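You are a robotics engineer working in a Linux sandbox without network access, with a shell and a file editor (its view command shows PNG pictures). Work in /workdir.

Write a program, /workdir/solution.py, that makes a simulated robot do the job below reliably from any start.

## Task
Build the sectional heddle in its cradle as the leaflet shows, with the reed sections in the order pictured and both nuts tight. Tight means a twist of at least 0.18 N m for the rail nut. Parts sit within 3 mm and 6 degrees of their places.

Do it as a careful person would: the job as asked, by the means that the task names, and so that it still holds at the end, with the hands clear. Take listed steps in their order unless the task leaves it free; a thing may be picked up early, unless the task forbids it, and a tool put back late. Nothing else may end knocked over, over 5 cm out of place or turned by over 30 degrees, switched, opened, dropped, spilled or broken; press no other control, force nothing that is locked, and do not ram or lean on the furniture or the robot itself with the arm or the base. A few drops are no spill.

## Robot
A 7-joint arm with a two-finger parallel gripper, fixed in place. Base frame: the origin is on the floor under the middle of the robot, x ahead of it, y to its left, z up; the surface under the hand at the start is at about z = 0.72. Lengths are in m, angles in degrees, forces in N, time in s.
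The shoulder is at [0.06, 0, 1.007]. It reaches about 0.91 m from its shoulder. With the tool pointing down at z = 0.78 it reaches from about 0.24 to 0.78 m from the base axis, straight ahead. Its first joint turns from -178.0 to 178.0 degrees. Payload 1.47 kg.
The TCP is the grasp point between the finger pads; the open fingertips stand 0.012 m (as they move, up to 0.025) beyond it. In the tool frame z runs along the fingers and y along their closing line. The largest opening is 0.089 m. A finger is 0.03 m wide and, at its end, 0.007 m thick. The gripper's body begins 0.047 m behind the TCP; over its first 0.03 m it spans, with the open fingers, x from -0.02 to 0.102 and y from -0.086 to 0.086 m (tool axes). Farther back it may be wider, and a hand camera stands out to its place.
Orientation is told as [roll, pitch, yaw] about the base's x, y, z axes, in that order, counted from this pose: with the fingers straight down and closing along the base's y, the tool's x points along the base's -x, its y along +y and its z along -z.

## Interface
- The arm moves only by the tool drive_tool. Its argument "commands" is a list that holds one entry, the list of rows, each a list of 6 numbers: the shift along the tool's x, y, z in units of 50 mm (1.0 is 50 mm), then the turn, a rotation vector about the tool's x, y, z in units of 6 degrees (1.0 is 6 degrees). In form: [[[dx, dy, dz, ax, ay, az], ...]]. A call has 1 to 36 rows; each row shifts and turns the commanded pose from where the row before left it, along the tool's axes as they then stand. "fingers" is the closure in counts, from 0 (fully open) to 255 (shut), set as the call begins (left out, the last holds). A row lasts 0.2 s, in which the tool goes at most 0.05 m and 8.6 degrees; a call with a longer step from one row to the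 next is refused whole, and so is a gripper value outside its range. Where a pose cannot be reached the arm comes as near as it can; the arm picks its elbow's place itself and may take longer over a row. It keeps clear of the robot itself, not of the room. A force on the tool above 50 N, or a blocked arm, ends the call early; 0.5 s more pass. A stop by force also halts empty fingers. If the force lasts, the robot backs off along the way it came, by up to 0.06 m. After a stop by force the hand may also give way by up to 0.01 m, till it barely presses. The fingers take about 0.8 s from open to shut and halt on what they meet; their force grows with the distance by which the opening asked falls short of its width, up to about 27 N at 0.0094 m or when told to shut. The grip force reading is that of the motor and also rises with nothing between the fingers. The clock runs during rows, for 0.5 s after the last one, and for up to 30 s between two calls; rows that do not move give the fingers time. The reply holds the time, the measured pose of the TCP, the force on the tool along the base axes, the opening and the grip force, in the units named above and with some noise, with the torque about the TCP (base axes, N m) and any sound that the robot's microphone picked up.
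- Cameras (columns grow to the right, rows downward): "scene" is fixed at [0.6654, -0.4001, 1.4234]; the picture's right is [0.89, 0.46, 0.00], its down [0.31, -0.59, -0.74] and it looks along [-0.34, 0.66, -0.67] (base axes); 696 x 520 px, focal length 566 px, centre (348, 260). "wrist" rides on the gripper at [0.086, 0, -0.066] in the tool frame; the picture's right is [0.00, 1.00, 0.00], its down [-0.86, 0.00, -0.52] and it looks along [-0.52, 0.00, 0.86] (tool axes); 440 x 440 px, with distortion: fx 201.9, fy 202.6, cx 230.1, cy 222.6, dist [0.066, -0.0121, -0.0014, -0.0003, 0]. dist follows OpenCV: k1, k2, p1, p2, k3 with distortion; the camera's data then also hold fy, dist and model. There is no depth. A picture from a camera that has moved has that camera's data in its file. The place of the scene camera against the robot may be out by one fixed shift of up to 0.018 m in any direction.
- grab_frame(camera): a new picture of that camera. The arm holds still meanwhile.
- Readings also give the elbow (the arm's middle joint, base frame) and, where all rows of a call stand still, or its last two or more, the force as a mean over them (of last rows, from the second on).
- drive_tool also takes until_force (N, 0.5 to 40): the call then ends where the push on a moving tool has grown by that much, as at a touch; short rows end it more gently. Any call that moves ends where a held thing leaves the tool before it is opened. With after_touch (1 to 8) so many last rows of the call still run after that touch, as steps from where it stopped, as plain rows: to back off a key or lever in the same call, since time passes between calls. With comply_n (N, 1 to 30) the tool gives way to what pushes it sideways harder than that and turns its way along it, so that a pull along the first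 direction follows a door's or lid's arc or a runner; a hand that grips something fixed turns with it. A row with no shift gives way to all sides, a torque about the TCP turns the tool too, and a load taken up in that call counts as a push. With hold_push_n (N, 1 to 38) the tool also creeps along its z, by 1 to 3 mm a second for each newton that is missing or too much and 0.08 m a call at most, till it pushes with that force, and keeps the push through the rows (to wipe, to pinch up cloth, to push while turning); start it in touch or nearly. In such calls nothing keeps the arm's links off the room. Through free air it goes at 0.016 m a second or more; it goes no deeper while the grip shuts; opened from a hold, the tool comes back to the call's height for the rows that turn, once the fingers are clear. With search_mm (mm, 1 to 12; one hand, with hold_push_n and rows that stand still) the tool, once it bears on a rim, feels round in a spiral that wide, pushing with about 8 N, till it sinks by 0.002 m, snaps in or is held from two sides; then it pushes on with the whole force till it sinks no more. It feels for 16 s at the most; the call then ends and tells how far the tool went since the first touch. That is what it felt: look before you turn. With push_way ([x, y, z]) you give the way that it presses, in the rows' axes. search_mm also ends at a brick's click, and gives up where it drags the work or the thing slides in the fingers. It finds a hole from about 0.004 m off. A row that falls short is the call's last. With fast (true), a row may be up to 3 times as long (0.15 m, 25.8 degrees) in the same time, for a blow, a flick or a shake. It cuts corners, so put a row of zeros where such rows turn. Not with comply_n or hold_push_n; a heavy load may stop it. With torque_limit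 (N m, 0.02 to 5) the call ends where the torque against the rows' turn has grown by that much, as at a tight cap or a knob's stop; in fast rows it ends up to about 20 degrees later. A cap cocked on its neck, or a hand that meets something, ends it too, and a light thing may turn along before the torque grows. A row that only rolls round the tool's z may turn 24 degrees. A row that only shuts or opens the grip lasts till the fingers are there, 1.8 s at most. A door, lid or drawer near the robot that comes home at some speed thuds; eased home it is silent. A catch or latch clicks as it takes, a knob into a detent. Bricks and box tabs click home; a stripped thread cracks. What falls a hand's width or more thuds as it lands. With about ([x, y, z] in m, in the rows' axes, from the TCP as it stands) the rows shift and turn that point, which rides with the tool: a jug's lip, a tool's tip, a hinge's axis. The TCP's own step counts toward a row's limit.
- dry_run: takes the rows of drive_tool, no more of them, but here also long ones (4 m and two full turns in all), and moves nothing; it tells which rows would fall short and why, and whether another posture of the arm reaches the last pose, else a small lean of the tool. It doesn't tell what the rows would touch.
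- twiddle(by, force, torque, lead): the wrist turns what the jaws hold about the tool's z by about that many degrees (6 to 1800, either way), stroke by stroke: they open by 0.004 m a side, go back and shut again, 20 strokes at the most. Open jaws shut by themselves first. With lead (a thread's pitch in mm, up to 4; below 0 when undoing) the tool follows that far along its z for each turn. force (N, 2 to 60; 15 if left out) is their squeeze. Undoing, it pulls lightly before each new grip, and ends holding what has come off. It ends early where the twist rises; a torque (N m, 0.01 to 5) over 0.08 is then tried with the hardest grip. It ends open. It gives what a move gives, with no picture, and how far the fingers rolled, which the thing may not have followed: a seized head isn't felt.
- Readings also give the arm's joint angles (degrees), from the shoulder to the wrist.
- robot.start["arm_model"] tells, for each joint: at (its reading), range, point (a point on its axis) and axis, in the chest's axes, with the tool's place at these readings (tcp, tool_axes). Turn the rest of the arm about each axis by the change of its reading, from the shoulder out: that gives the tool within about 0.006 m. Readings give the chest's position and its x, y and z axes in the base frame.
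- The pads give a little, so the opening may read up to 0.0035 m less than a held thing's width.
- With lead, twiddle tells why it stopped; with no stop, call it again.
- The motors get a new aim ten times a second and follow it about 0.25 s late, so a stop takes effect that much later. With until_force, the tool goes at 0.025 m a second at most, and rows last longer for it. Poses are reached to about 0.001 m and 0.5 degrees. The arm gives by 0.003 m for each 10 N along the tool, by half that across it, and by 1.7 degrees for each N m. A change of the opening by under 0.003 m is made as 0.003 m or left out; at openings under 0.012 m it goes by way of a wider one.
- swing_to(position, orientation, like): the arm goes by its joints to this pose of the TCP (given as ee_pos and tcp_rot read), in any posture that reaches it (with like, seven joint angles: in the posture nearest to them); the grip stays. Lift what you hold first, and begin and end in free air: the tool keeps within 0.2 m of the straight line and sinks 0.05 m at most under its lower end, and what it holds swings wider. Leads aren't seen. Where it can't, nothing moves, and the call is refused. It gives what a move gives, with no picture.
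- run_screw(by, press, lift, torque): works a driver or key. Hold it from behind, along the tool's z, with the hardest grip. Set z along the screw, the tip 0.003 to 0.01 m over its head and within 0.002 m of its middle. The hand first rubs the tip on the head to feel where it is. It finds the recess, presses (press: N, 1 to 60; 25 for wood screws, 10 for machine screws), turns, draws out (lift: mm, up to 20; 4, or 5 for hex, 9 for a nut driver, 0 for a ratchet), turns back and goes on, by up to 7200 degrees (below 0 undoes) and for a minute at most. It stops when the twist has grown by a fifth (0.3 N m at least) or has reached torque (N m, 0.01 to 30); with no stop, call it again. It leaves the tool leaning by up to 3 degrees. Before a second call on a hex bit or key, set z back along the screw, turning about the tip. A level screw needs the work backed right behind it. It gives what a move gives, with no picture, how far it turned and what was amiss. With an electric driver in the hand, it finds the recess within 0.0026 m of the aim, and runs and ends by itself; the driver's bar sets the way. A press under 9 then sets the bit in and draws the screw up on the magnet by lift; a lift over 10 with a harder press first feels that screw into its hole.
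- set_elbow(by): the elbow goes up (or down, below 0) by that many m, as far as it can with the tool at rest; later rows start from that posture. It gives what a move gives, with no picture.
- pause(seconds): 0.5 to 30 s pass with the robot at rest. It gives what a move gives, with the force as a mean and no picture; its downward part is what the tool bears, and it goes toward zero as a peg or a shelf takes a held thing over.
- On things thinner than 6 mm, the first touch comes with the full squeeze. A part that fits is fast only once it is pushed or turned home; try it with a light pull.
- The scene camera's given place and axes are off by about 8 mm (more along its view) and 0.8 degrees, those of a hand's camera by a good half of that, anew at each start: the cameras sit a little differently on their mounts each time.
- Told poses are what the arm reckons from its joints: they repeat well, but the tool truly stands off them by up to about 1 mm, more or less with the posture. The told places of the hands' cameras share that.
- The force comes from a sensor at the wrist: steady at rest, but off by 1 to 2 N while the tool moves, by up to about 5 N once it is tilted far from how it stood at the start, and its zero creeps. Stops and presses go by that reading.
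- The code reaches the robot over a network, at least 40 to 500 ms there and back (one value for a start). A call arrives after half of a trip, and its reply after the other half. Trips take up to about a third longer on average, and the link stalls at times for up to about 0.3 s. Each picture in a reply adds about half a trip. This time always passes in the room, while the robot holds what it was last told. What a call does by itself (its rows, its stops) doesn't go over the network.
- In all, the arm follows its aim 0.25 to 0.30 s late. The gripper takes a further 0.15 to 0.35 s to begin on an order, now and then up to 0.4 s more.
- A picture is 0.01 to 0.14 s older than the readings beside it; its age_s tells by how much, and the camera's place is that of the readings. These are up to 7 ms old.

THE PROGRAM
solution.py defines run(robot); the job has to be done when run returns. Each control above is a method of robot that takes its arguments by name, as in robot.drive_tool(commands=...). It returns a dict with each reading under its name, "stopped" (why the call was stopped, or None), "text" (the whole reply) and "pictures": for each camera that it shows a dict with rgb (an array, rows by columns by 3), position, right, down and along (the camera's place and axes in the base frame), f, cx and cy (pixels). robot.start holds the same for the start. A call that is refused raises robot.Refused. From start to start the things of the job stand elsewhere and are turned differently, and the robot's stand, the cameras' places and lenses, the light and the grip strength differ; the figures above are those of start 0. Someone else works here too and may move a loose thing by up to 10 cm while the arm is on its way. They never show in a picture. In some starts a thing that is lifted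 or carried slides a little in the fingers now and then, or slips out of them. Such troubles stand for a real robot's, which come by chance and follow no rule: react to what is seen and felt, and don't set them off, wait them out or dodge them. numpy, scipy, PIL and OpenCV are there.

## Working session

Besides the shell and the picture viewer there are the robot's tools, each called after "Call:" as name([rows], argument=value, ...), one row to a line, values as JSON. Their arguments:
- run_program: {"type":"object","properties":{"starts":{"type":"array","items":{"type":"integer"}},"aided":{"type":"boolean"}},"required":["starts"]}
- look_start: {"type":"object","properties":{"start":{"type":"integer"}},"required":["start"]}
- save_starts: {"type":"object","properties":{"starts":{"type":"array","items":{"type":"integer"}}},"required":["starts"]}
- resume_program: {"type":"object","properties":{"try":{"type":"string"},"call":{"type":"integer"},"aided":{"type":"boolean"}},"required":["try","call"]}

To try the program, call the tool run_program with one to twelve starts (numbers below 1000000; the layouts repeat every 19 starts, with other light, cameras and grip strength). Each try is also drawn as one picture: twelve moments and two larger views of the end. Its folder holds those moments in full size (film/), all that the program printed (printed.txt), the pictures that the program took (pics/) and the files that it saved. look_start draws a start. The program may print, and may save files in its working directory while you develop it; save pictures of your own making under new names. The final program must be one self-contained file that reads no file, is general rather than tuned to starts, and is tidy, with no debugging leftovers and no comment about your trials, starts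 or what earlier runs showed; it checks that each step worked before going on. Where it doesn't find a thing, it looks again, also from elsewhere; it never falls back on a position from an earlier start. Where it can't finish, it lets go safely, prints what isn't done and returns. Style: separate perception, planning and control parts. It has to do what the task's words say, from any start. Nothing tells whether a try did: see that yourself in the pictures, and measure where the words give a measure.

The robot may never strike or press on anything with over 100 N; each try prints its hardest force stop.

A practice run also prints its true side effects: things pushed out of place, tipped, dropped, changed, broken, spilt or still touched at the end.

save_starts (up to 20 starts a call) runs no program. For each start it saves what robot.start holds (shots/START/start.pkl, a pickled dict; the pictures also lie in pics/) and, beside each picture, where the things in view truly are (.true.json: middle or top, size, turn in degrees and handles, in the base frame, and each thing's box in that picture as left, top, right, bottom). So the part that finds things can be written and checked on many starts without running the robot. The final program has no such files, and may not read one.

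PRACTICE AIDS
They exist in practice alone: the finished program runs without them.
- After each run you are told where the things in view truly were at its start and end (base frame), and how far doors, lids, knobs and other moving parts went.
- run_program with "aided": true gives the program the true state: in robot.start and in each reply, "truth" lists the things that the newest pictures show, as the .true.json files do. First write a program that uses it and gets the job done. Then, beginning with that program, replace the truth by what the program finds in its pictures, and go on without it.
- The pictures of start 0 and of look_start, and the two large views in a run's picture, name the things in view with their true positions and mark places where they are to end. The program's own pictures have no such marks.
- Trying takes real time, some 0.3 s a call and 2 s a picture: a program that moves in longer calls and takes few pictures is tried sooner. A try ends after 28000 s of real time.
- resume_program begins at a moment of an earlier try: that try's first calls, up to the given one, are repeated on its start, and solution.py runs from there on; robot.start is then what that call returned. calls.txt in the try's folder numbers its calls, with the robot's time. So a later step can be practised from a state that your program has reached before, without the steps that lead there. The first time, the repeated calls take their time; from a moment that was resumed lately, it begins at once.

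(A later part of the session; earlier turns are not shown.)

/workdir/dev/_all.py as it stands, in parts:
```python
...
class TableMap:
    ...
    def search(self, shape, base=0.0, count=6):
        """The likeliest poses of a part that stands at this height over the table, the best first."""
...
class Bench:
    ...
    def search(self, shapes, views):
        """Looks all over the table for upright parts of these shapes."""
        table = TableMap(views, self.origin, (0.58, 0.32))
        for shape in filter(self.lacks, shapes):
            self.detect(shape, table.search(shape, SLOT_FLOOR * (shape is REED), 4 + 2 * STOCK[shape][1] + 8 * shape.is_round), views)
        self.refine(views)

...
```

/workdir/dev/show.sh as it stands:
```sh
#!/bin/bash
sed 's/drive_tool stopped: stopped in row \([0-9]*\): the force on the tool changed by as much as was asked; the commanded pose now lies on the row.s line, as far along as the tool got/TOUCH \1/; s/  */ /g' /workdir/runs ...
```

```bash
cd /workdir; dev/show.sh 011_start18 | awk '/^Setback/{n++} n<1 || (n==1 && /^Setback/)' | cut -c1-230
```

```text
leaflet 0.14126433390173332 83 88
survey 28 [ 7.34 0.8 -1.82 0.71 -0.15 0.19]
[('cradle', 0, 0, 0, 0.82), ('studded rail', -26, 100, 0, 0.89), ('grooved rail', -25, -126, 0, 0.87), ('red reed', 265, 15, 2, 0.69, 58, 45, 37), ('blue reed', 265, -135, 3, 0.65, 74, -2, -32), ('yellow reed', 265, -60, 3, 0.64, 
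relocating 28 [-0.36 -0.08]
 grip 165 180 0.0 [ 7.73 -2.07 27.42]
 confirm nut 0.85 [-0.04 -0.06 0. -0. -0. -0. ]
 closed 0.0259 [-0.12 -0.51 -1.12 0.36 0.17 -0.1 ]
 hold [-0.75 -0.75 0. ] [-0.08 0.93 1. ] [-0.19 0.05 -0.01 0.4 0.03 -0. ]
 hold [-0.75 -0.75 0. ] [-0.07 0.82 0.93] [-0.12 -0.01 -0.01 0.45 0.02 -0. ]
 hold [-0.75 -0.75 0. ] [-0.09 0.68 0.77] [-0.07 -0.17 -0. 0.03 -0. -0. ]
 confirm cradle 0.0 [ 0. 0. 0. -0. -0. -0.]
 miss [-0.13 -0.06 -0.73 -0.05 -0.21 0.16]
 hold [-0.75 -0.75 0. ] [-0.09 0.66 0.82] [-0.02 -0.15 -0. 0.09 0. 0. ]
 confirm cradle 0.0 [ 0. 0. 0. -0. -0. -0.]
 hold [-0.75 -0.75 0. ] [-0.09 0.64 0.74] [-0.12 -0.2 -0.01 0.06 -0. 0. ]
 confirm cradle 0.0 [ 0. 0. 0. -0. -0. -0.]
 miss [ 0.07 -0.32 0.4 -0.45 0.08 -0.33]
 [44] TOUCH 4 F=[0.1, 0.0, -0.4]
 hold [1.5 0. 0. ] [-0.08 0.7 0.89] [ 0.08 -0.17 0. -0.24 -0.01 -0. ]
 left [-2.01 0.65 0.36 -0.73 4.28 -0.36] [0.1, 0.0, -0.4] [-0.01, 0.0, 0.0]
 shows nut 0.77 [-0.9 0.84 -0.12 -0.09 0. -0. ]
studded rail 127.6 49
 grip 180 180 0.0 [ 0. 0. 31.42]
 confirm studded rail 0.89 [-0.13 0. 0.01 -0. 0.02 -0.01]
 closed 0.0259 [-0.24 0.58 0.14 0.08 0.04 0.09]
 hold [0.75 0. 0. ] [-0.08 0.82 0.81] [-0.07 0.06 0.02 0.48 -0.11 0.01]
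 hold [0.75 0. 0. ] [-0.08 0.78 0.86] [-0.05 0.08 0.01 0.61 -0.13 0.01]
 hold [0.75 0. 0. ] [-0.07 0.82 0.83] [-0.06 0.02 0.01 0.46 -0.1 0. ]
 confirm cradle 0.99 [-0.88 0.19 0.01 -0. 0.01 0.08]
 hold [0.75 0. 0. ] [-0.07 0.84 0.84] [-0.05 -0.03 0.02 0.33 -0.09 -0. ]
 confirm cradle 0.95 [ 0.02 -0.08 0. -0. 0. 0.01]
 miss [-0.02 -0.36 -0.02 0.12 0.2 -0.28]
 hold [0.75 0. 0. ] [-0.07 0.83 0.83] [-0.08 -0.03 0.02 0.34 -0.08 -0.01]
 confirm cradle 0.93 [-0.12 0.18 0. 0. 0. 0. ]
 miss [ 0.34 0.27 0.28 -0.26 0.48 0.22]
 hold [0.75 0. 0. ] [-0.07 0.82 0.85] [-0.04 -0.01 0.01 0.35 -0.09 -0. ]
 confirm cradle 0.94 [-0.23 -0.03 -0. 0. 0. 0.01]
 miss [ 0.29 0.14 -0.17 -0.12 -0.22 -0.29]
 hold [0.75 0. 0. ] [-0.07 0.84 0.84] [-0.02 -0.02 0.02 0.34 -0.09 -0. ]
 confirm cradle 0.9 [-0.01 -0.02 0. 0. 0. -0.02]
 miss [ 0.22 0.11 0.31 -0.15 -0.21 0.22]
 hold [0.75 0. 0. ] [-0.07 0.83 0.85] [-0.04 -0.04 0.02 0.3 -0.08 -0.01]
 confirm cradle 0.89 [-0.01 -0.18 0. 0. 0. 0.03]
 miss [-0.47 0.56 -0.38 -0.18 -0.21 0.2 ]
 hold [0.75 0. 0. ] [-0.07 0.83 0.84] [-0.04 0.03 0.01 0.46 -0.08 -0.01]
 confirm cradle 0.96 [-0.02 0.15 0. 0. -0. -0.01]
 miss [-0.12 -0.72 -0. -0.02 -0.2 0.2 ]
 hold [1.5 0. 0. ] [-0.08 0.87 0.83] [ 0.02 -0.07 0.02 0.27 0.03 -0.1 ]
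 left [ 0.63 -0.32 5.23 -0.25 0.21 -0.07] [0.9, -0.3, -1.6] [-0.02, 0.02, -0.03]
 [75] TOUCH 3 F=[0.6, 0.0, -2.1]
 hold [1.5 0. 0. ] [-0.07 0.86 0.85] [ 0.1 -0.21 0.03 0.15 0. -0.07]
 left [ 0.77 -0.58 0.21 -0.38 0.14 -0.02] [0.6, 0.0, -2.1] [-0.07, 0.0, -0.03]
 shows studded rail 0.86 [ 0.48 -0.64 0.37 -0.63 0.24 -0.06]
blue reed 175.7 80
 grip -179 180 0.0 [ 0. 0. 107.16]
 confirm blue reed 0.72 [-0.41 0.41 -0. 0. 0. -0.19]
 closed 0.0079 [-0.05 -0.03 -0.04 -0.21 0.21 -0.33]
 hold [0. 0. 0.] [-0.07 0.59 0.57] [ 0.1 -0.51 -0. -0.23 0.06 0.02]
 hold [0. 0. 0.] [-0.07 0.67 0.62] [ 0.14 -0.07 -0. 0.02 0.08 0. ]
 hold [ 0. -0.75 4.5 ] SLID [0.07 0.63 0.7 ] [-0.03 0.32 -0. 0.27 0.04 0.02]
 confirm studded rail 0.9 [ 0.52 -0.23 0. 0. -0. -0.07]
 miss [-0.05 1.3 -5.48 0.14 -0.07 0.26]
 hold [ 0. -0.75 4.5 ] [-0.08 0.63 0.74] [-0.04 0.24 -0. 0.21 0.05 0.04]
 confirm studded rail 0.89 [ 0.04 0.09 0. -0. -0. -0.08]
 miss [-0.12 0.1 0.04 0.08 -0.08 0.38]
 hold [ 0. -0.75 4.5 ] [-0.07 0.47 0.54] [ 0.04 0.08 -0. 0.04 0.01 0.01]
 confirm studded rail 0.95 [ 0.19 -0.44 0. -0. -0.01 0.02]
 hold [ 0. -0.75 4.5 ] [-0.07 0.53 0.62] [ 0.09 -0.08 0. -0.04 0.03 0.04]
 confirm studded rail 0.92 [-0.36 -0.24 0. -0. -0. 0.25]
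 miss [-0.06 -0.5 0.27 -0.17 -0.04 -0.4 ]
 [98] TOUCH 4 F=[0.4, 0.0, -0.3]
 hold [ 0. -0.75 4.5 ] [-0.07 0.47 0.67] [ 0.09 -0.09 0. -0.08 0.05 0.05]
 left [ 0.16 0.34 13.5 -0.22 -0.05 -0.36] [0.4, 0.0, -0.3] [-0.02, 0.03, 0.01]
 hold [ 0. -0.75 4.5 ] [-0.09 0.51 0.64] [ 0.09 -0.41 0. -0.25 0.05 0.05]
 confirm studded rail 0.87 [ 0.2 -0.06 0. -0. -0. 0. ]
 miss [-0.04 -0.19 0.3 -0.37 -0.05 -0.39]
 hold [ 0. -0.75 4.5 ] [-0.07 0.43 0.68] [ 0.12 -0.33 0. -0.16 0.06 0.03]
 left [ 1.44 -0.04 6.99 -0.33 -0.48 -0.41] [1.9, -1.5, -0.3] [-0.19, -0.13, 0.02]
 [104] TOUCH 3 F=[2.1, -1.3, 0.2]
 hold [ 0. -0.75 4.5 ] [-0.07 0.36 0.62] [ 0.13 -0.6 0. -0.28 0.06 0.05]
 left [ 1.29 0.36 -0.99 -0.35 -0.36 -0.38] [2.1, -1.3, 0.2] [-0.15, -0.1, 0.01]
 shows blue reed 0.71 [-0.09 0.63 -0.03 0.47 0.07 0.36]
white reed 227.8 109
 grip 180 180 0.0 [ 0. 0. 107.16]
 confirm white reed 0.66 [ 0.69 0.05 -0. 0.01 0. 1.11]
 closed 0.0079 [-0.01 -0.54 -0.35 -0.32 -0.09 -0.28]
 hold [-0.75 0. 0. ] [-0.09 0.7 0.67] [-0.19 -0.12 -0.01 0.05 -0.06 0.08]
 hold [0. 0.75 0. ] [-0.08 0.66 0.71] [0.1 0.15 0. 0.19 0.09 0.04]
 hold [-0.75 0. 0. ] [-0.05 0.62 0.53] [-0.2 -0.31 -0.01 -0.04 -0.07 0.04]
 confirm studded rail 0.91 [ 0.18 -0.05 0. -0. 0. -0.04]
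 miss [ 1.01 0.47 0.39 -0.37 -0.62 -0.34]
 hold [-0.75 0. 0. ] [-0.07 0.56 0.53] [-0.2 -0.25 -0.01 -0. -0.06 0.05]
 confirm studded rail 0.77 [-0.48 -0. 0. -0. -0. 0.03]
 miss [ 0.01 0.43 -0.45 -0.47 0.09 -0.36]
 hold [0. 0. 0.] [-0.08 0.47 0.66] [-0.29 0.1 -0.01 0.16 -0.11 0.06]
 confirm studded rail 0.89 [ 0.35 0.2 0. -0. -0. -0. ]
 hold [0. 0. 0.] [-0.07 0.52 0.59] [-0.24 0.18 -0.01 0.22 -0.08 0.05]
 confirm studded rail 0.9 [-0.11 0.07 0. -0. -0. -0. ]
 miss [-0.81 0.13 -0.06 0.09 0.23 0.12]
 hold [0. 0. 0.] [-0.07 0.51 0.61] [-0.31 0.11 -0.01 0.18 -0.08 0.05]
 confirm studded rail 0.84 [ 0.13 -0.06 0. -0. -0. -0.07]
 miss [-0.15 -0.24 -0.09 0.06 0.26 0.2 ]
 hold [0. 0. 0.] [-0.07 0.47 0.69] [-0.24 0.08 -0. 0.14 -0.11 0.04]
 left [ 0.27 -0.3 7.38 -0. 0.18 0.19] [0.5, -0.1, -0.3] [-0.01, 0.03, 0.02]
 [131] TOUCH 3 F=[0.3, -0.4, 1.0]
 hold [0. 0. 0.] [-0.07 0.59 0.71] [-0.24 -0.2 -0. -0.06 -0.1 0.04]
 left [-0.02 0.28 -0.62 -0.19 0.18 0.19] [0.3, -0.4, 1.0] [-0.04, 0.02, 0.0]
 shows white reed 0.73 [-0.32 0.24 -0.01 0.18 -0.07 0.26]
yellow reed 274.7 136
 grip -179 180 0.0 [ 0. 0. 107.16]
 confirm yellow reed 0.75 [-0.52 -0.02 -0. -0. 0. -0.31]
 closed 0.0079 [-0.27 0.1 -0.18 0.05 -0.37 -0.11]
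 hold [0. 0. 0.] [-0.07 0.62 0.7 ] [ 0.04 0.08 -0. 0.06 0.03 0.04]
 hold [0. 0. 0.] [-0.07 0.67 0.69] [ 0.11 0.33 -0. 0.18 0.01 0.04]
 hold [-0.75 0. 0. ] [-0.08 0.64 0.66] [ 0.1 -0.23 0. -0.1 0.07 0.05]
 confirm studded rail 0.81 [-0.13 0.03 0. -0. -0. 0.17]
 miss [ 0.75 -0.84 1.29 -0.33 -0.19 -0.2 ]
 hold [-0.75 0. 0. ] [-0.07 0.53 0.55] [ 0.07 -0.05 -0. -0.01 0.04 0.02]
 confirm studded rail 0.88 [ 0.21 0.22 0. -0. 0. -0.01]
 hold [-0.75 0. 0. ] [-0.07 0.52 0.51] [ 0.01 -0.25 -0. -0.09 0.03 -0.01]
 confirm studded rail 0.92 [-0.11 -0.08 0. -0. 0. -0.15]
 miss [-0.07 0.75 0.5 0.26 -0.13 0.44]
 hold [-0.75 0. 0. ] [-0.07 0.54 0.57] [-0.12 0.25 -0. 0.19 0. 0.01]
 confirm studded rail 0.91 [-0.08 -0.06 0. -0. 0. 0.01]
 miss [ 0.48 0.76 -0.39 0.54 -0.17 0.45]
 hold [-0.75 0. 0. ] [-0.07 0.52 0.57] [-0.09 0.19 -0. 0.15 -0. 0.01]
 confirm studded rail 0.88 [ 0.26 -0.28 0. 0. 0. 0.03]
 miss [-0.06 -0.18 0.4 0.51 -0.17 0.4 ]
 hold [-0.75 0. 0. ] [-0.09 0.38 0.6 ] [-0.04 0.2 -0. 0.16 -0.01 -0.01]
 left [-0.29 0.36 6.54 0.54 -0.2 0.38] [0.4, 0.2, -0.5] [-0.02, 0.02, -0.01]
 [158] TOUCH 3 F=[0.7, -0.2, 0.8]
 hold [-0.75 0. 0. ] [-0.08 0.47 0.58] [ 0.02 -0.52 -0. -0.27 0.02 0.01]
 left [-0.22 0.15 0.25 0.1 -0.24 0.41] [0.7, -0.2, 0.8] [-0.04, 0.02, 0.02]
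 shows yellow reed 0.57 [-0.71 0.48 -0.07 0.2 -0.11 0.37]
yellow reed 322.1 163
 grip 179 180 0.0 [ 0. 0. 107.16]
 confirm yellow reed 0.67 [-1.05 -0.17 -0. 0. -0. 1.44]
 closed 0.0079 [ 0.4 -0.05 -1.32 0.02 -0.06 0.23]
 hold [0. 0. 0.] [-0.08 0.67 0.63] [0.12 0.17 0. 0.13 0.07 0.01]
 hold [-0.75 -0.75 0. ] [-0.09 0.74 0.66] [-0.15 0.13 -0. 0.15 -0.04 0.04]
 hold [-0.75 -0.75 3.75] SLID [0.04 0.61 0.6 ] [-0.15 -0.38 -0. -0.17 -0.05 0.03]
 confirm studded rail 0.86 [-0.27 0.57 0. -0. 0. 0.06]
 miss [ 1.14 -1.35 -4.8 -0.48 0.01 -0.08]
 hold [-0.75 -0.75 3.75] [-0.07 0.57 0.64] [-0.12 -0.2 -0. -0.03 -0.03 0.04]
 confirm studded rail 0.92 [ 0.11 0.01 0. -0. 0. -0.05]
 miss [-0.14 0.72 -0.1 -0.33 0.03 -0.04]
 hold [-0.75 -0.75 3.75] [-0.08 0.41 0.46] [-0.03 -0.32 -0. -0.1 -0. 0.04]
 confirm studded rail 0.88 [-0.16 0.12 0. -0. 0. 0.01]
 hold [ 0. -0.75 3.75] [-0.07 0.46 0.54] [0.03 0.1 0. 0.16 0. 0.01]
 confirm studded rail 0.86 [ 0.2 -0.25 0. -0. 0. -0.12]
 miss [-0.89 0.85 0.33 0.52 0.59 0.05]
 hold [ 0. -0.75 3.75] [-0.07 0.47 0.53] [ 0.01 0.23 -0. 0.23 -0. 0.01]
 confirm studded rail 0.82 [-0.31 -0.06 0. -0. 0. -0.01]
 miss [ 0.08 0.54 -0.75 0.59 0.56 0.08]
 hold [ 0. -0.75 3.75] [-0.07 0.33 0.55] [0.01 0.02 0. 0.11 0.02 0.02]
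 left [0.62 0.17 6.81 0.42 0.55 0.08] [0.6, -0.1, -0.2] [-0.07, 0.04, 0.01]
 [185] TOUCH 3 F=[0.5, -0.1, 0.5]
 hold [ 0. -0.75 3.75] [-0.07 0.35 0.58] [-0.09 0.06 -0. 0.03 -0.03 0.02]
 left [-0.02 1.08 0.75 0.39 0.54 0.08] [0.5, -0.1, 0.5] [0.01, -0.01, 0.0]
 shows yellow reed 0.64 [-0.21 0.21 -0.02 0.09 0.07 0.28]
white reed 371.3 190
 grip -180 180 0.0 [ 0. 0. 107.16]
 confirm white reed 0.86 [-1.18 0.12 -0. 0.01 0. 0.28]
 closed 0.0079 [-0.11 -0.05 0.19 -0.03 0.05 -0.19]
 hold [0.75 0. 0. ] [-0.09 0.69 0.66] [-0.09 0.39 -0. 0.31 -0.01 0.05]
 hold [0. 0. 0.] [-0.07 0.78 0.73] [ 0.08 0.61 -0. 0.42 0.03 0.09]
 hold [0. 0. 0.] [-0.05 0.69 0.66] [-0.02 -0.01 -0. 0.06 -0. 0.05]
 confirm studded rail 0.89 [ 0.21 0.44 0. -0. 0. 0.1 ]
 miss [-0.43 -0.69 1.13 -0.26 -0.09 -0.45]
 hold [0.75 0. 0. ] [-0.09 0.71 0.69] [-0.08 0.49 -0. 0.34 -0. 0.05]
 confirm studded rail 0.91 [ 0.07 -0.21 0. -0. 0.01 -0.13]
 hold [0. 0. 0.] [-0.07 0.61 0.68] [-0.07 0.3 -0.01 0.23 -0.04 0.06]
 confirm studded rail 0.93 [ 0.28 0.03 0. -0. 0. 0.03]
 miss [ 0.16 0.4 0.27 -0.07 -0.15 0.11]
 hold [0. 0. 0.] [-0.06 0.53 0.61] [-0.11 0.34 -0.01 0.22 -0.02 0.05]
 left [ 0.32 -0.02 7.2 0.05 -0.49 0.09] [-0.1, 0.9, -0.1] [0.07, 0.17, 0.01]
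 [208] TOUCH 3 F=[0.1, 0.6, 0.3]
 hold [0. 0. 0.] [-0.06 0.41 0.63] [-0.09 0.15 -0. 0.11 -0.03 0.01]
 left [ 0.6 0.25 0.68 -0.07 -0.61 0.05] [0.1, 0.6, 0.3] [-0.01, 0.14, 0.01]
 shows white reed 0.73 [ 0.56 0.55 0.05 0.48 0.25 -0.06]
blue reed 414.1 213
 grip 180 180 0.0 [ 0. 0. 107.16]
 confirm blue reed 0.73 [ 0.38 -0.22 0. -0. 0. 0.53]
 closed 0.0079 [ 0.52 -0.14 -0.07 0.09 0. -0.01]
 hold [0. 0. 0.] [-0.08 0.63 0.59] [ 0.13 -0.06 -0. 0.12 0.07 0.03]
 hold [0. 0. 0.] [-0.07 0.62 0.61] [0.07 0.32 0. 0.34 0.06 0.04]
 hold [0. 0. 0.] [-0.07 0.62 0.61] [ 0.02 0.04 -0. 0.18 0. 0.04]
 confirm studded rail 0.84 [ 0.09 0.06 0. 0. 0. -0.11]
 miss [ 0.05 -0.67 -0.22 -0.22 0.25 0.38]
 hold [0. 0. 0.] [-0.07 0.51 0.57] [-0. 0.42 0. 0.39 0.01 0.01]
 confirm studded rail 0.85 [0.9 0.87 0. 0. 0. 0.52]
 hold [0. 0. 0.] [-0.08 0.42 0.52] [-0.01 -0.18 -0. 0.03 0. 0.05]
 confirm studded rail 0.84 [ 0.03 -0.04 0. -0. 0. -0.09]
 miss [-0.84 -0.76 0.19 -0.44 0.16 -0.02]
 hold [0. 0. 0.] [-0.08 0.36 0.59] [-0.02 0.4 -0. 0.31 -0.02 0.03]
 confirm studded rail 0.9 [-0.16 -0.13 0. -0. 0. 0.01]
 miss [ 0.75 0.55 -0.42 -0.16 0.14 -0.04]
 hold [0. 0. 0.] [-0.07 0.41 0.5 ] [-0.02 0.09 -0. 0.2 0. 0.02]
 confirm studded rail 0.89 [ 0.14 -0.08 0. 0. 0. -0.03]
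 miss [ 0.17 -0.44 -0.52 -0.27 0.16 -0.01]
 hold [0. 0. 0.] [-0.08 0.25 0.47] [-0.05 0.45 -0. 0.28 -0.03 0.01]
 left [-0.02 0.14 6.91 -0.17 0.11 -0.05] [0.6, 0.3, -0.2] [-0.03, 0.04, 0.02]
 [235] TOUCH 3 F=[0.6, 0.2, 0.5]
 hold [0. 0. 0.] [-0.1 0.23 0.6 ] [-0.02 0.02 -0. 0.11 -0.01 0.03]
 left [-0.27 0.05 -0.56 -0.35 0.11 -0.02] [0.6, 0.2, 0.5] [-0.03, 0.05, 0.02]
 shows blue reed 0.62 [-0.22 0.8 -0.02 0.63 -0. 0.19]
post 462.0 240
 grip -180 180 8.0 [ 1.88 0. 77.36]
 confirm post 0.79 [-0.23 -0.38 -0. 0. 0. -0.01]
 closed 0.018 [ 0.18 0.53 -1.12 0.15 0.34 0.12]
 hold [0. 0. 0.] [-0.07 0.62 0.75] [ 0.18 -0.06 0. -0.04 0.04 -0. ]
 hold [0. 0. 0.] [-0.07 0.57 0.86] [ 0.17 -0.11 0. -0.03 -0.01 -0. ]
 hold [0. 0. 0.] [-0.08 0.5 0.67] [ 0.13 -0.32 0. -0.16 0.02 0. ]
 confirm studded rail 0.81 [-0.17 -0.61 0. 0. 0. -0.39]
 hold [0. 0. 0.] [-0.08 0.49 0.63] [ 0.12 -0.61 0. -0.36 0.02 0. ]
 confirm studded rail 0.79 [-0.35 -0.09 0. 0. 0. -0.04]
 miss [ 0.13 -0.19 -0.85 -0.32 0.29 0.43]
 hold [0. 0. 0.] [-0.08 0.42 0.55] [ 0.13 -0.65 0. -0.37 0.03 0. ]
 left [ 0.06 -0.37 104.38 -0.34 0.28 0.43] [0.5, 0.1, -0.3] [-0.02, 0.07, 0.03]
 [256] TOUCH 22 F=[0.6, 0.0, 0.5]
 hold [0. 0. 0.] [-0.07 0.21 0.53] [ 0.12 -0.12 0. -0.1 0.04 0. ]
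 left [-0.73 0.75 -0.2 -0.04 0.28 -0.03] [0.6, 0.0, 0.5] [0.01, 0.08, 0.03]
 shows post 0.63 [-0.2 0.7 0.01 0.31 -0.05 -0. ]
post 504.1 261
 grip 180 180 0.0 [ 0. 0. 77.49]
 confirm post 0.88 [-0.08 -0.03 -0. 0. -0. 0. ]
 closed 0.018 [-0.19 0.2 -0.7 -0.07 -0.09 -0.09]
 hold [0. 0.75 0. ] [-0.08 0.66 0.86] [ 0.07 0.07 -0. 0.02 0.01 0. ]
 hold [-0.75 0. 0. ] [-0.09 0.64 0.76] [-0.25 -0.14 -0.01 -0.13 -0.03 -0. ]
 hold [-0.75 0. 0. ] [-0.07 0.65 0.89] [-0.28 0.05 -0.01 0.04 -0.03 -0. ]
 confirm studded rail 0.92 [ 0.39 -0.28 0. -0. -0. 0.18]
 hold [-0.75 0. 0. ] [-0.07 0.65 0.86] [-0.22 -0. -0.01 0.04 -0.03 -0. ]
 confirm studded rail 0.83 [-0.53 0.04 0. 0. -0. 0.03]
 miss [ 1.11 -0.16 0.31 0.08 0.01 -0.18]
 hold [-0.75 0. 0. ] [-0.07 0.66 0.84] [-0.22 -0.01 -0.01 0.06 -0.03 -0. ]
 confirm studded rail 0.83 [ 0.23 0.31 0. -0. -0. -0.21]
 miss [ 0.24 0.74 -0.69 0.11 0.01 0.03]
 hold [-0.75 0. 0. ] [-0.07 0.66 0.86] [-0.23 0. -0.01 0.03 -0.03 -0. ]
 confirm studded rail 0.85 [ 0.04 -0.41 0. -0. -0. 0.14]
 miss [-0.37 -0.2 0.31 0.06 0.01 -0.1 ]
 hold [-0.75 0. 0. ] [-0.08 0.64 0.86] [-0.21 0.12 -0.01 0.13 -0.11 0. ]
 left [ -0.5 0.32 105.1 0.16 -0.07 -0.09] [0.5, 0.0, -0.4] [0.0, 0.07, 0.02]
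 [281] TOUCH 23 F=[0.8, -0.2, 0.5]
 hold [-0.75 0. 0. ] [-0.08 0.13 0.66] [-0.12 -0.22 -0. -0.07 -0.04 0. ]
 left [-1.52 -0.21 0.45 -0.04 -0.02 -0.1 ] [0.8, -0.2, 0.5] [-0.01, 0.06, 0.02]
 shows post 0.83 [-0.91 -0.07 -0.1 -0.04 -0.35 -0. ]
grooved rail 553.0 286
 grip 170 180 0.0 [62. 0. 29.42]
 confirm grooved rail 0.93 [-0.03 -0.47 -0. 0. -0.03 0.02]
 closed 0.0259 [ 0.52 -0.48 0.34 -0.17 0.34 0.08]
 hold [0. 0. 0.] [-0.07 0.88 0.8 ] [ 0.1 0.08 0.01 0.2 -0.15 -0.01]
 hold [0. 0. 0.] [-0.08 0.83 0.75] [-0.1 -0.03 0. 0.23 -0.1 0.04]
 hold [0.75 0. 0. ] [-0.07 0.91 0.89] [-0.2 -0.31 -0. 0.01 0.03 0.06]
 confirm studded rail 0.61 [-0.99 0.4 0. -0. 0. -0.27]
 hold [0.75 0. 0. ] [-0.06 0.89 0.89] [-0.21 -0.29 -0. 0.08 0.01 0.07]
 confirm studded rail 0.0 [ 0. 0. 0. 0. -0. -0.]
 miss [ 0.3 0.64 0.98 0.28 -0.04 0.04]
 hold [0.75 0. 0. ] [-0.07 0.9 0.89] [-0.22 -0.28 0. 0.09 -0.02 0.07]
 confirm studded rail 0.0 [ 0. 0. 0. 0. -0. -0.]
 miss [-0.4 -0.34 -0.33 0.28 -0.01 0.04]
 hold [0.75 0. 0. ] [-0.07 0.9 0.85] [-0.21 -0.29 0. 0.07 -0.01 0.06]
 left [-0.51 -0.33 26.94 0.3 -0. 0.07] [0.4, 0.3, -1.4] [0.03, 0.09, 0.04]
 [304] TOUCH 7 F=[0.8, -0.3, -0.3]
 hold [0.75 0. 0. ] [-0.08 0.63 0.95] [ 0.3 -0.23 0. 0.17 -0.01 0.05]
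 left [-0.97 0.64 -0.3 0.19 0.13 0.04] [0.8, -0.3, -0.3] [0.08, 0.19, 0.04]
 shows grooved rail 0.89 [ 0.4 -0.55 0.41 0.51 -0.28 0.04]
nut 593.9 309
Setback: no way was found to bring the nut to its place.
```

View /workdir/runs/011_start18/film.png

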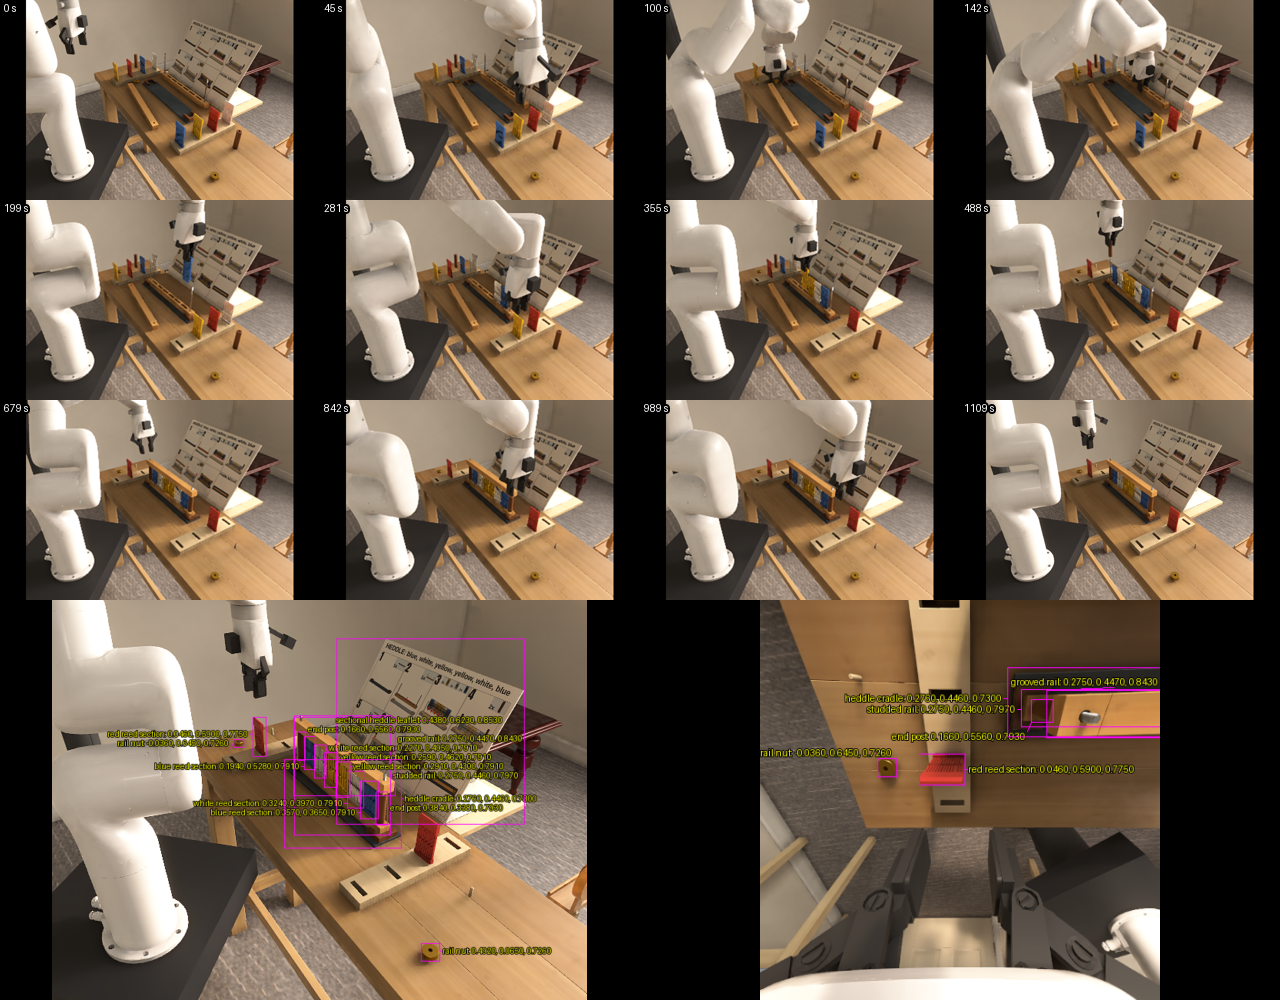

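```bash
cd /workdir; cat > dev/brief.sh <<'E'
#!/bin/bash
# condensed log up to the n-th setback
/workdir/dev/show.sh $1 | awk -v N=${2:-9} '/^Setback/{n++} n<N || (n==N && /^Setback/)' | python3 -c "
import sys,re
out=''
for l in sys.stdin:
    l=l.rstrip();s=l.strip();w=s.split()
    if not w: continue
    if not l.startswith(' '):
        out+='\n'+(l[:100] if not l.startswith('[(') else 'stock '+' '.join(re.findall(r'\'(\w)\w* reed\', [-\d]+, [-\d]+, [-\d]+, ([\d.]+)',l).__repr__().replace('\'','').replace(',','').split()))
    elif w[0]=='miss': out+='.'
    elif w[0]=='hold':
        if 'SLID' in s: out+=' SLID'+re.search(r'\[.*?\]',s).group(0)
    elif w[0]=='left': out+=' L'+re.search(r'\[.*?\]',s).group(0).replace('[ ','[').split(']')[0].split()[2].join('[]')
    elif w[0]=='confirm':
        v=float(re.search(r' ([\d.]+) \[',s).group(1))
        if v<.55: out+=' c(%s %.2f)'%(w[1],v)
    elif w[0]=='shows': out+=' shows '+re.search(r' ([\d.]+) \[',s).group(1)
    elif 'TOUCH' in s: out+=' T'+w[0]
    elif w[0] in('closed',): pass
    elif w[0]=='grip': out+=' g%s/%s/%s'%tuple(w[1:4])
    else: out+=' {'+s[:140]+'}'
print(out)
"
E
chmod +x dev/brief.sh; dev/brief.sh 011_start12 1; grep -o "('[a-z]* reed', [^)]*)" runs/011_start{2,12,18}/printed.txt | awk -F, '{print $1,$6,$7,$8}' | sort -u
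```

```text
leaflet 0.14383090141615137 88 89
survey 28 [-0.88 -2.73 1.08 0.12 -0.32 -0.2 ]
stock [(b 0.65) (w 0.64) (y 0.62) (w 0.6) (r 0.6) (r 0.57) (b 0.55) (y 0.55)]
relocating 28 [-0.18 -0.13] g45/0/0.0... T[46] L[-0.77] shows 0.89
studded rail 125.8 51 g-4/0/0.0... L[4.87] T[71] L[0.11] shows 0.88
blue reed 168.4 76 g1/180/0.0.. L[7.33] T[94] L[0.6] shows 0.6
white reed 217.1 99 g-180/180/0.0... L[7.23] T[119] L[0.12] shows 0.78
yellow reed 263.4 124 g-180/180/0.0.... L[7.51] T[146] L[0.1] shows 0.75
yellow reed 312.9 151 g179/180/0.0..... L[6.76] T[175] L[0.05] shows 0.84
white reed 365.4 180 g-180/180/0.0... L[7.63] T[200] L[-0.43] shows 0.75
blue reed 412.2 205 g180/180/0.0... L[6.79] T[225] L[-0.52] shows 0.81
post 460.1 230 g180/180/0.0.. L[105.] T[248] L[0.35] shows 0.58
post 506.9 253 g-180/180/0.0. L[105.] T[269] L[0.62] shows 0.69
grooved rail 552.9 274 g179/180/0.0 c(studded 0.00). L[26.53] T[290] L[-0.52] shows 0.94
nut 594.4 295
Setback: no way was found to bring the nut to its place.
runs/011_start12/printed.txt:('blue reed'  50  4  -34)
runs/011_start12/printed.txt:('blue reed'  60  4  -45)
runs/011_start12/printed.txt:('red reed'  44  48  32)
runs/011_start12/printed.txt:('red reed'  54  47  31)
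runs/011_start12/printed.txt:('white reed'  71  3  15)
runs/011_start12/printed.txt:('white reed'  79  -1  5)
runs/011_start12/printed.txt:('yellow reed'  75  3  69)
runs/011_start12/printed.txt:('yellow reed'  87  -10  57)
runs/011_start18/printed.txt:('blue reed'  46  3  -28)
runs/011_start18/printed.txt:('blue reed'  74  -2  -32)
runs/011_start18/printed.txt:('red reed'  52  57  42)
runs/011_start18/printed.txt:('red reed'  58  45  37)
runs/011_start18/printed.txt:('white reed'  68  4  16)
runs/011_start18/printed.txt:('white reed'  71  18  29)
runs/011_start18/printed.txt:('yellow reed'  71  9  47)
runs/011_start18/printed.txt:('yellow reed'  84  -1  65)
runs/011_start2/printed.txt:('blue reed'  52  0  -24)
runs/011_start2/printed.txt:('blue reed'  73  -5  -31)
runs/011_start2/printed.txt:('red reed'  52  55  42)
runs/011_start2/printed.txt:('red reed'  59  41  41)
runs/011_start2/printed.txt:('white reed'  78  2  21)
runs/011_start2/printed.txt:('yellow reed'  70  8  53)
runs/011_start2/printed.txt:('yellow reed'  82  9  75)
runs/011_start2/printed.txt:('yellow reed'  83  6  30)
```

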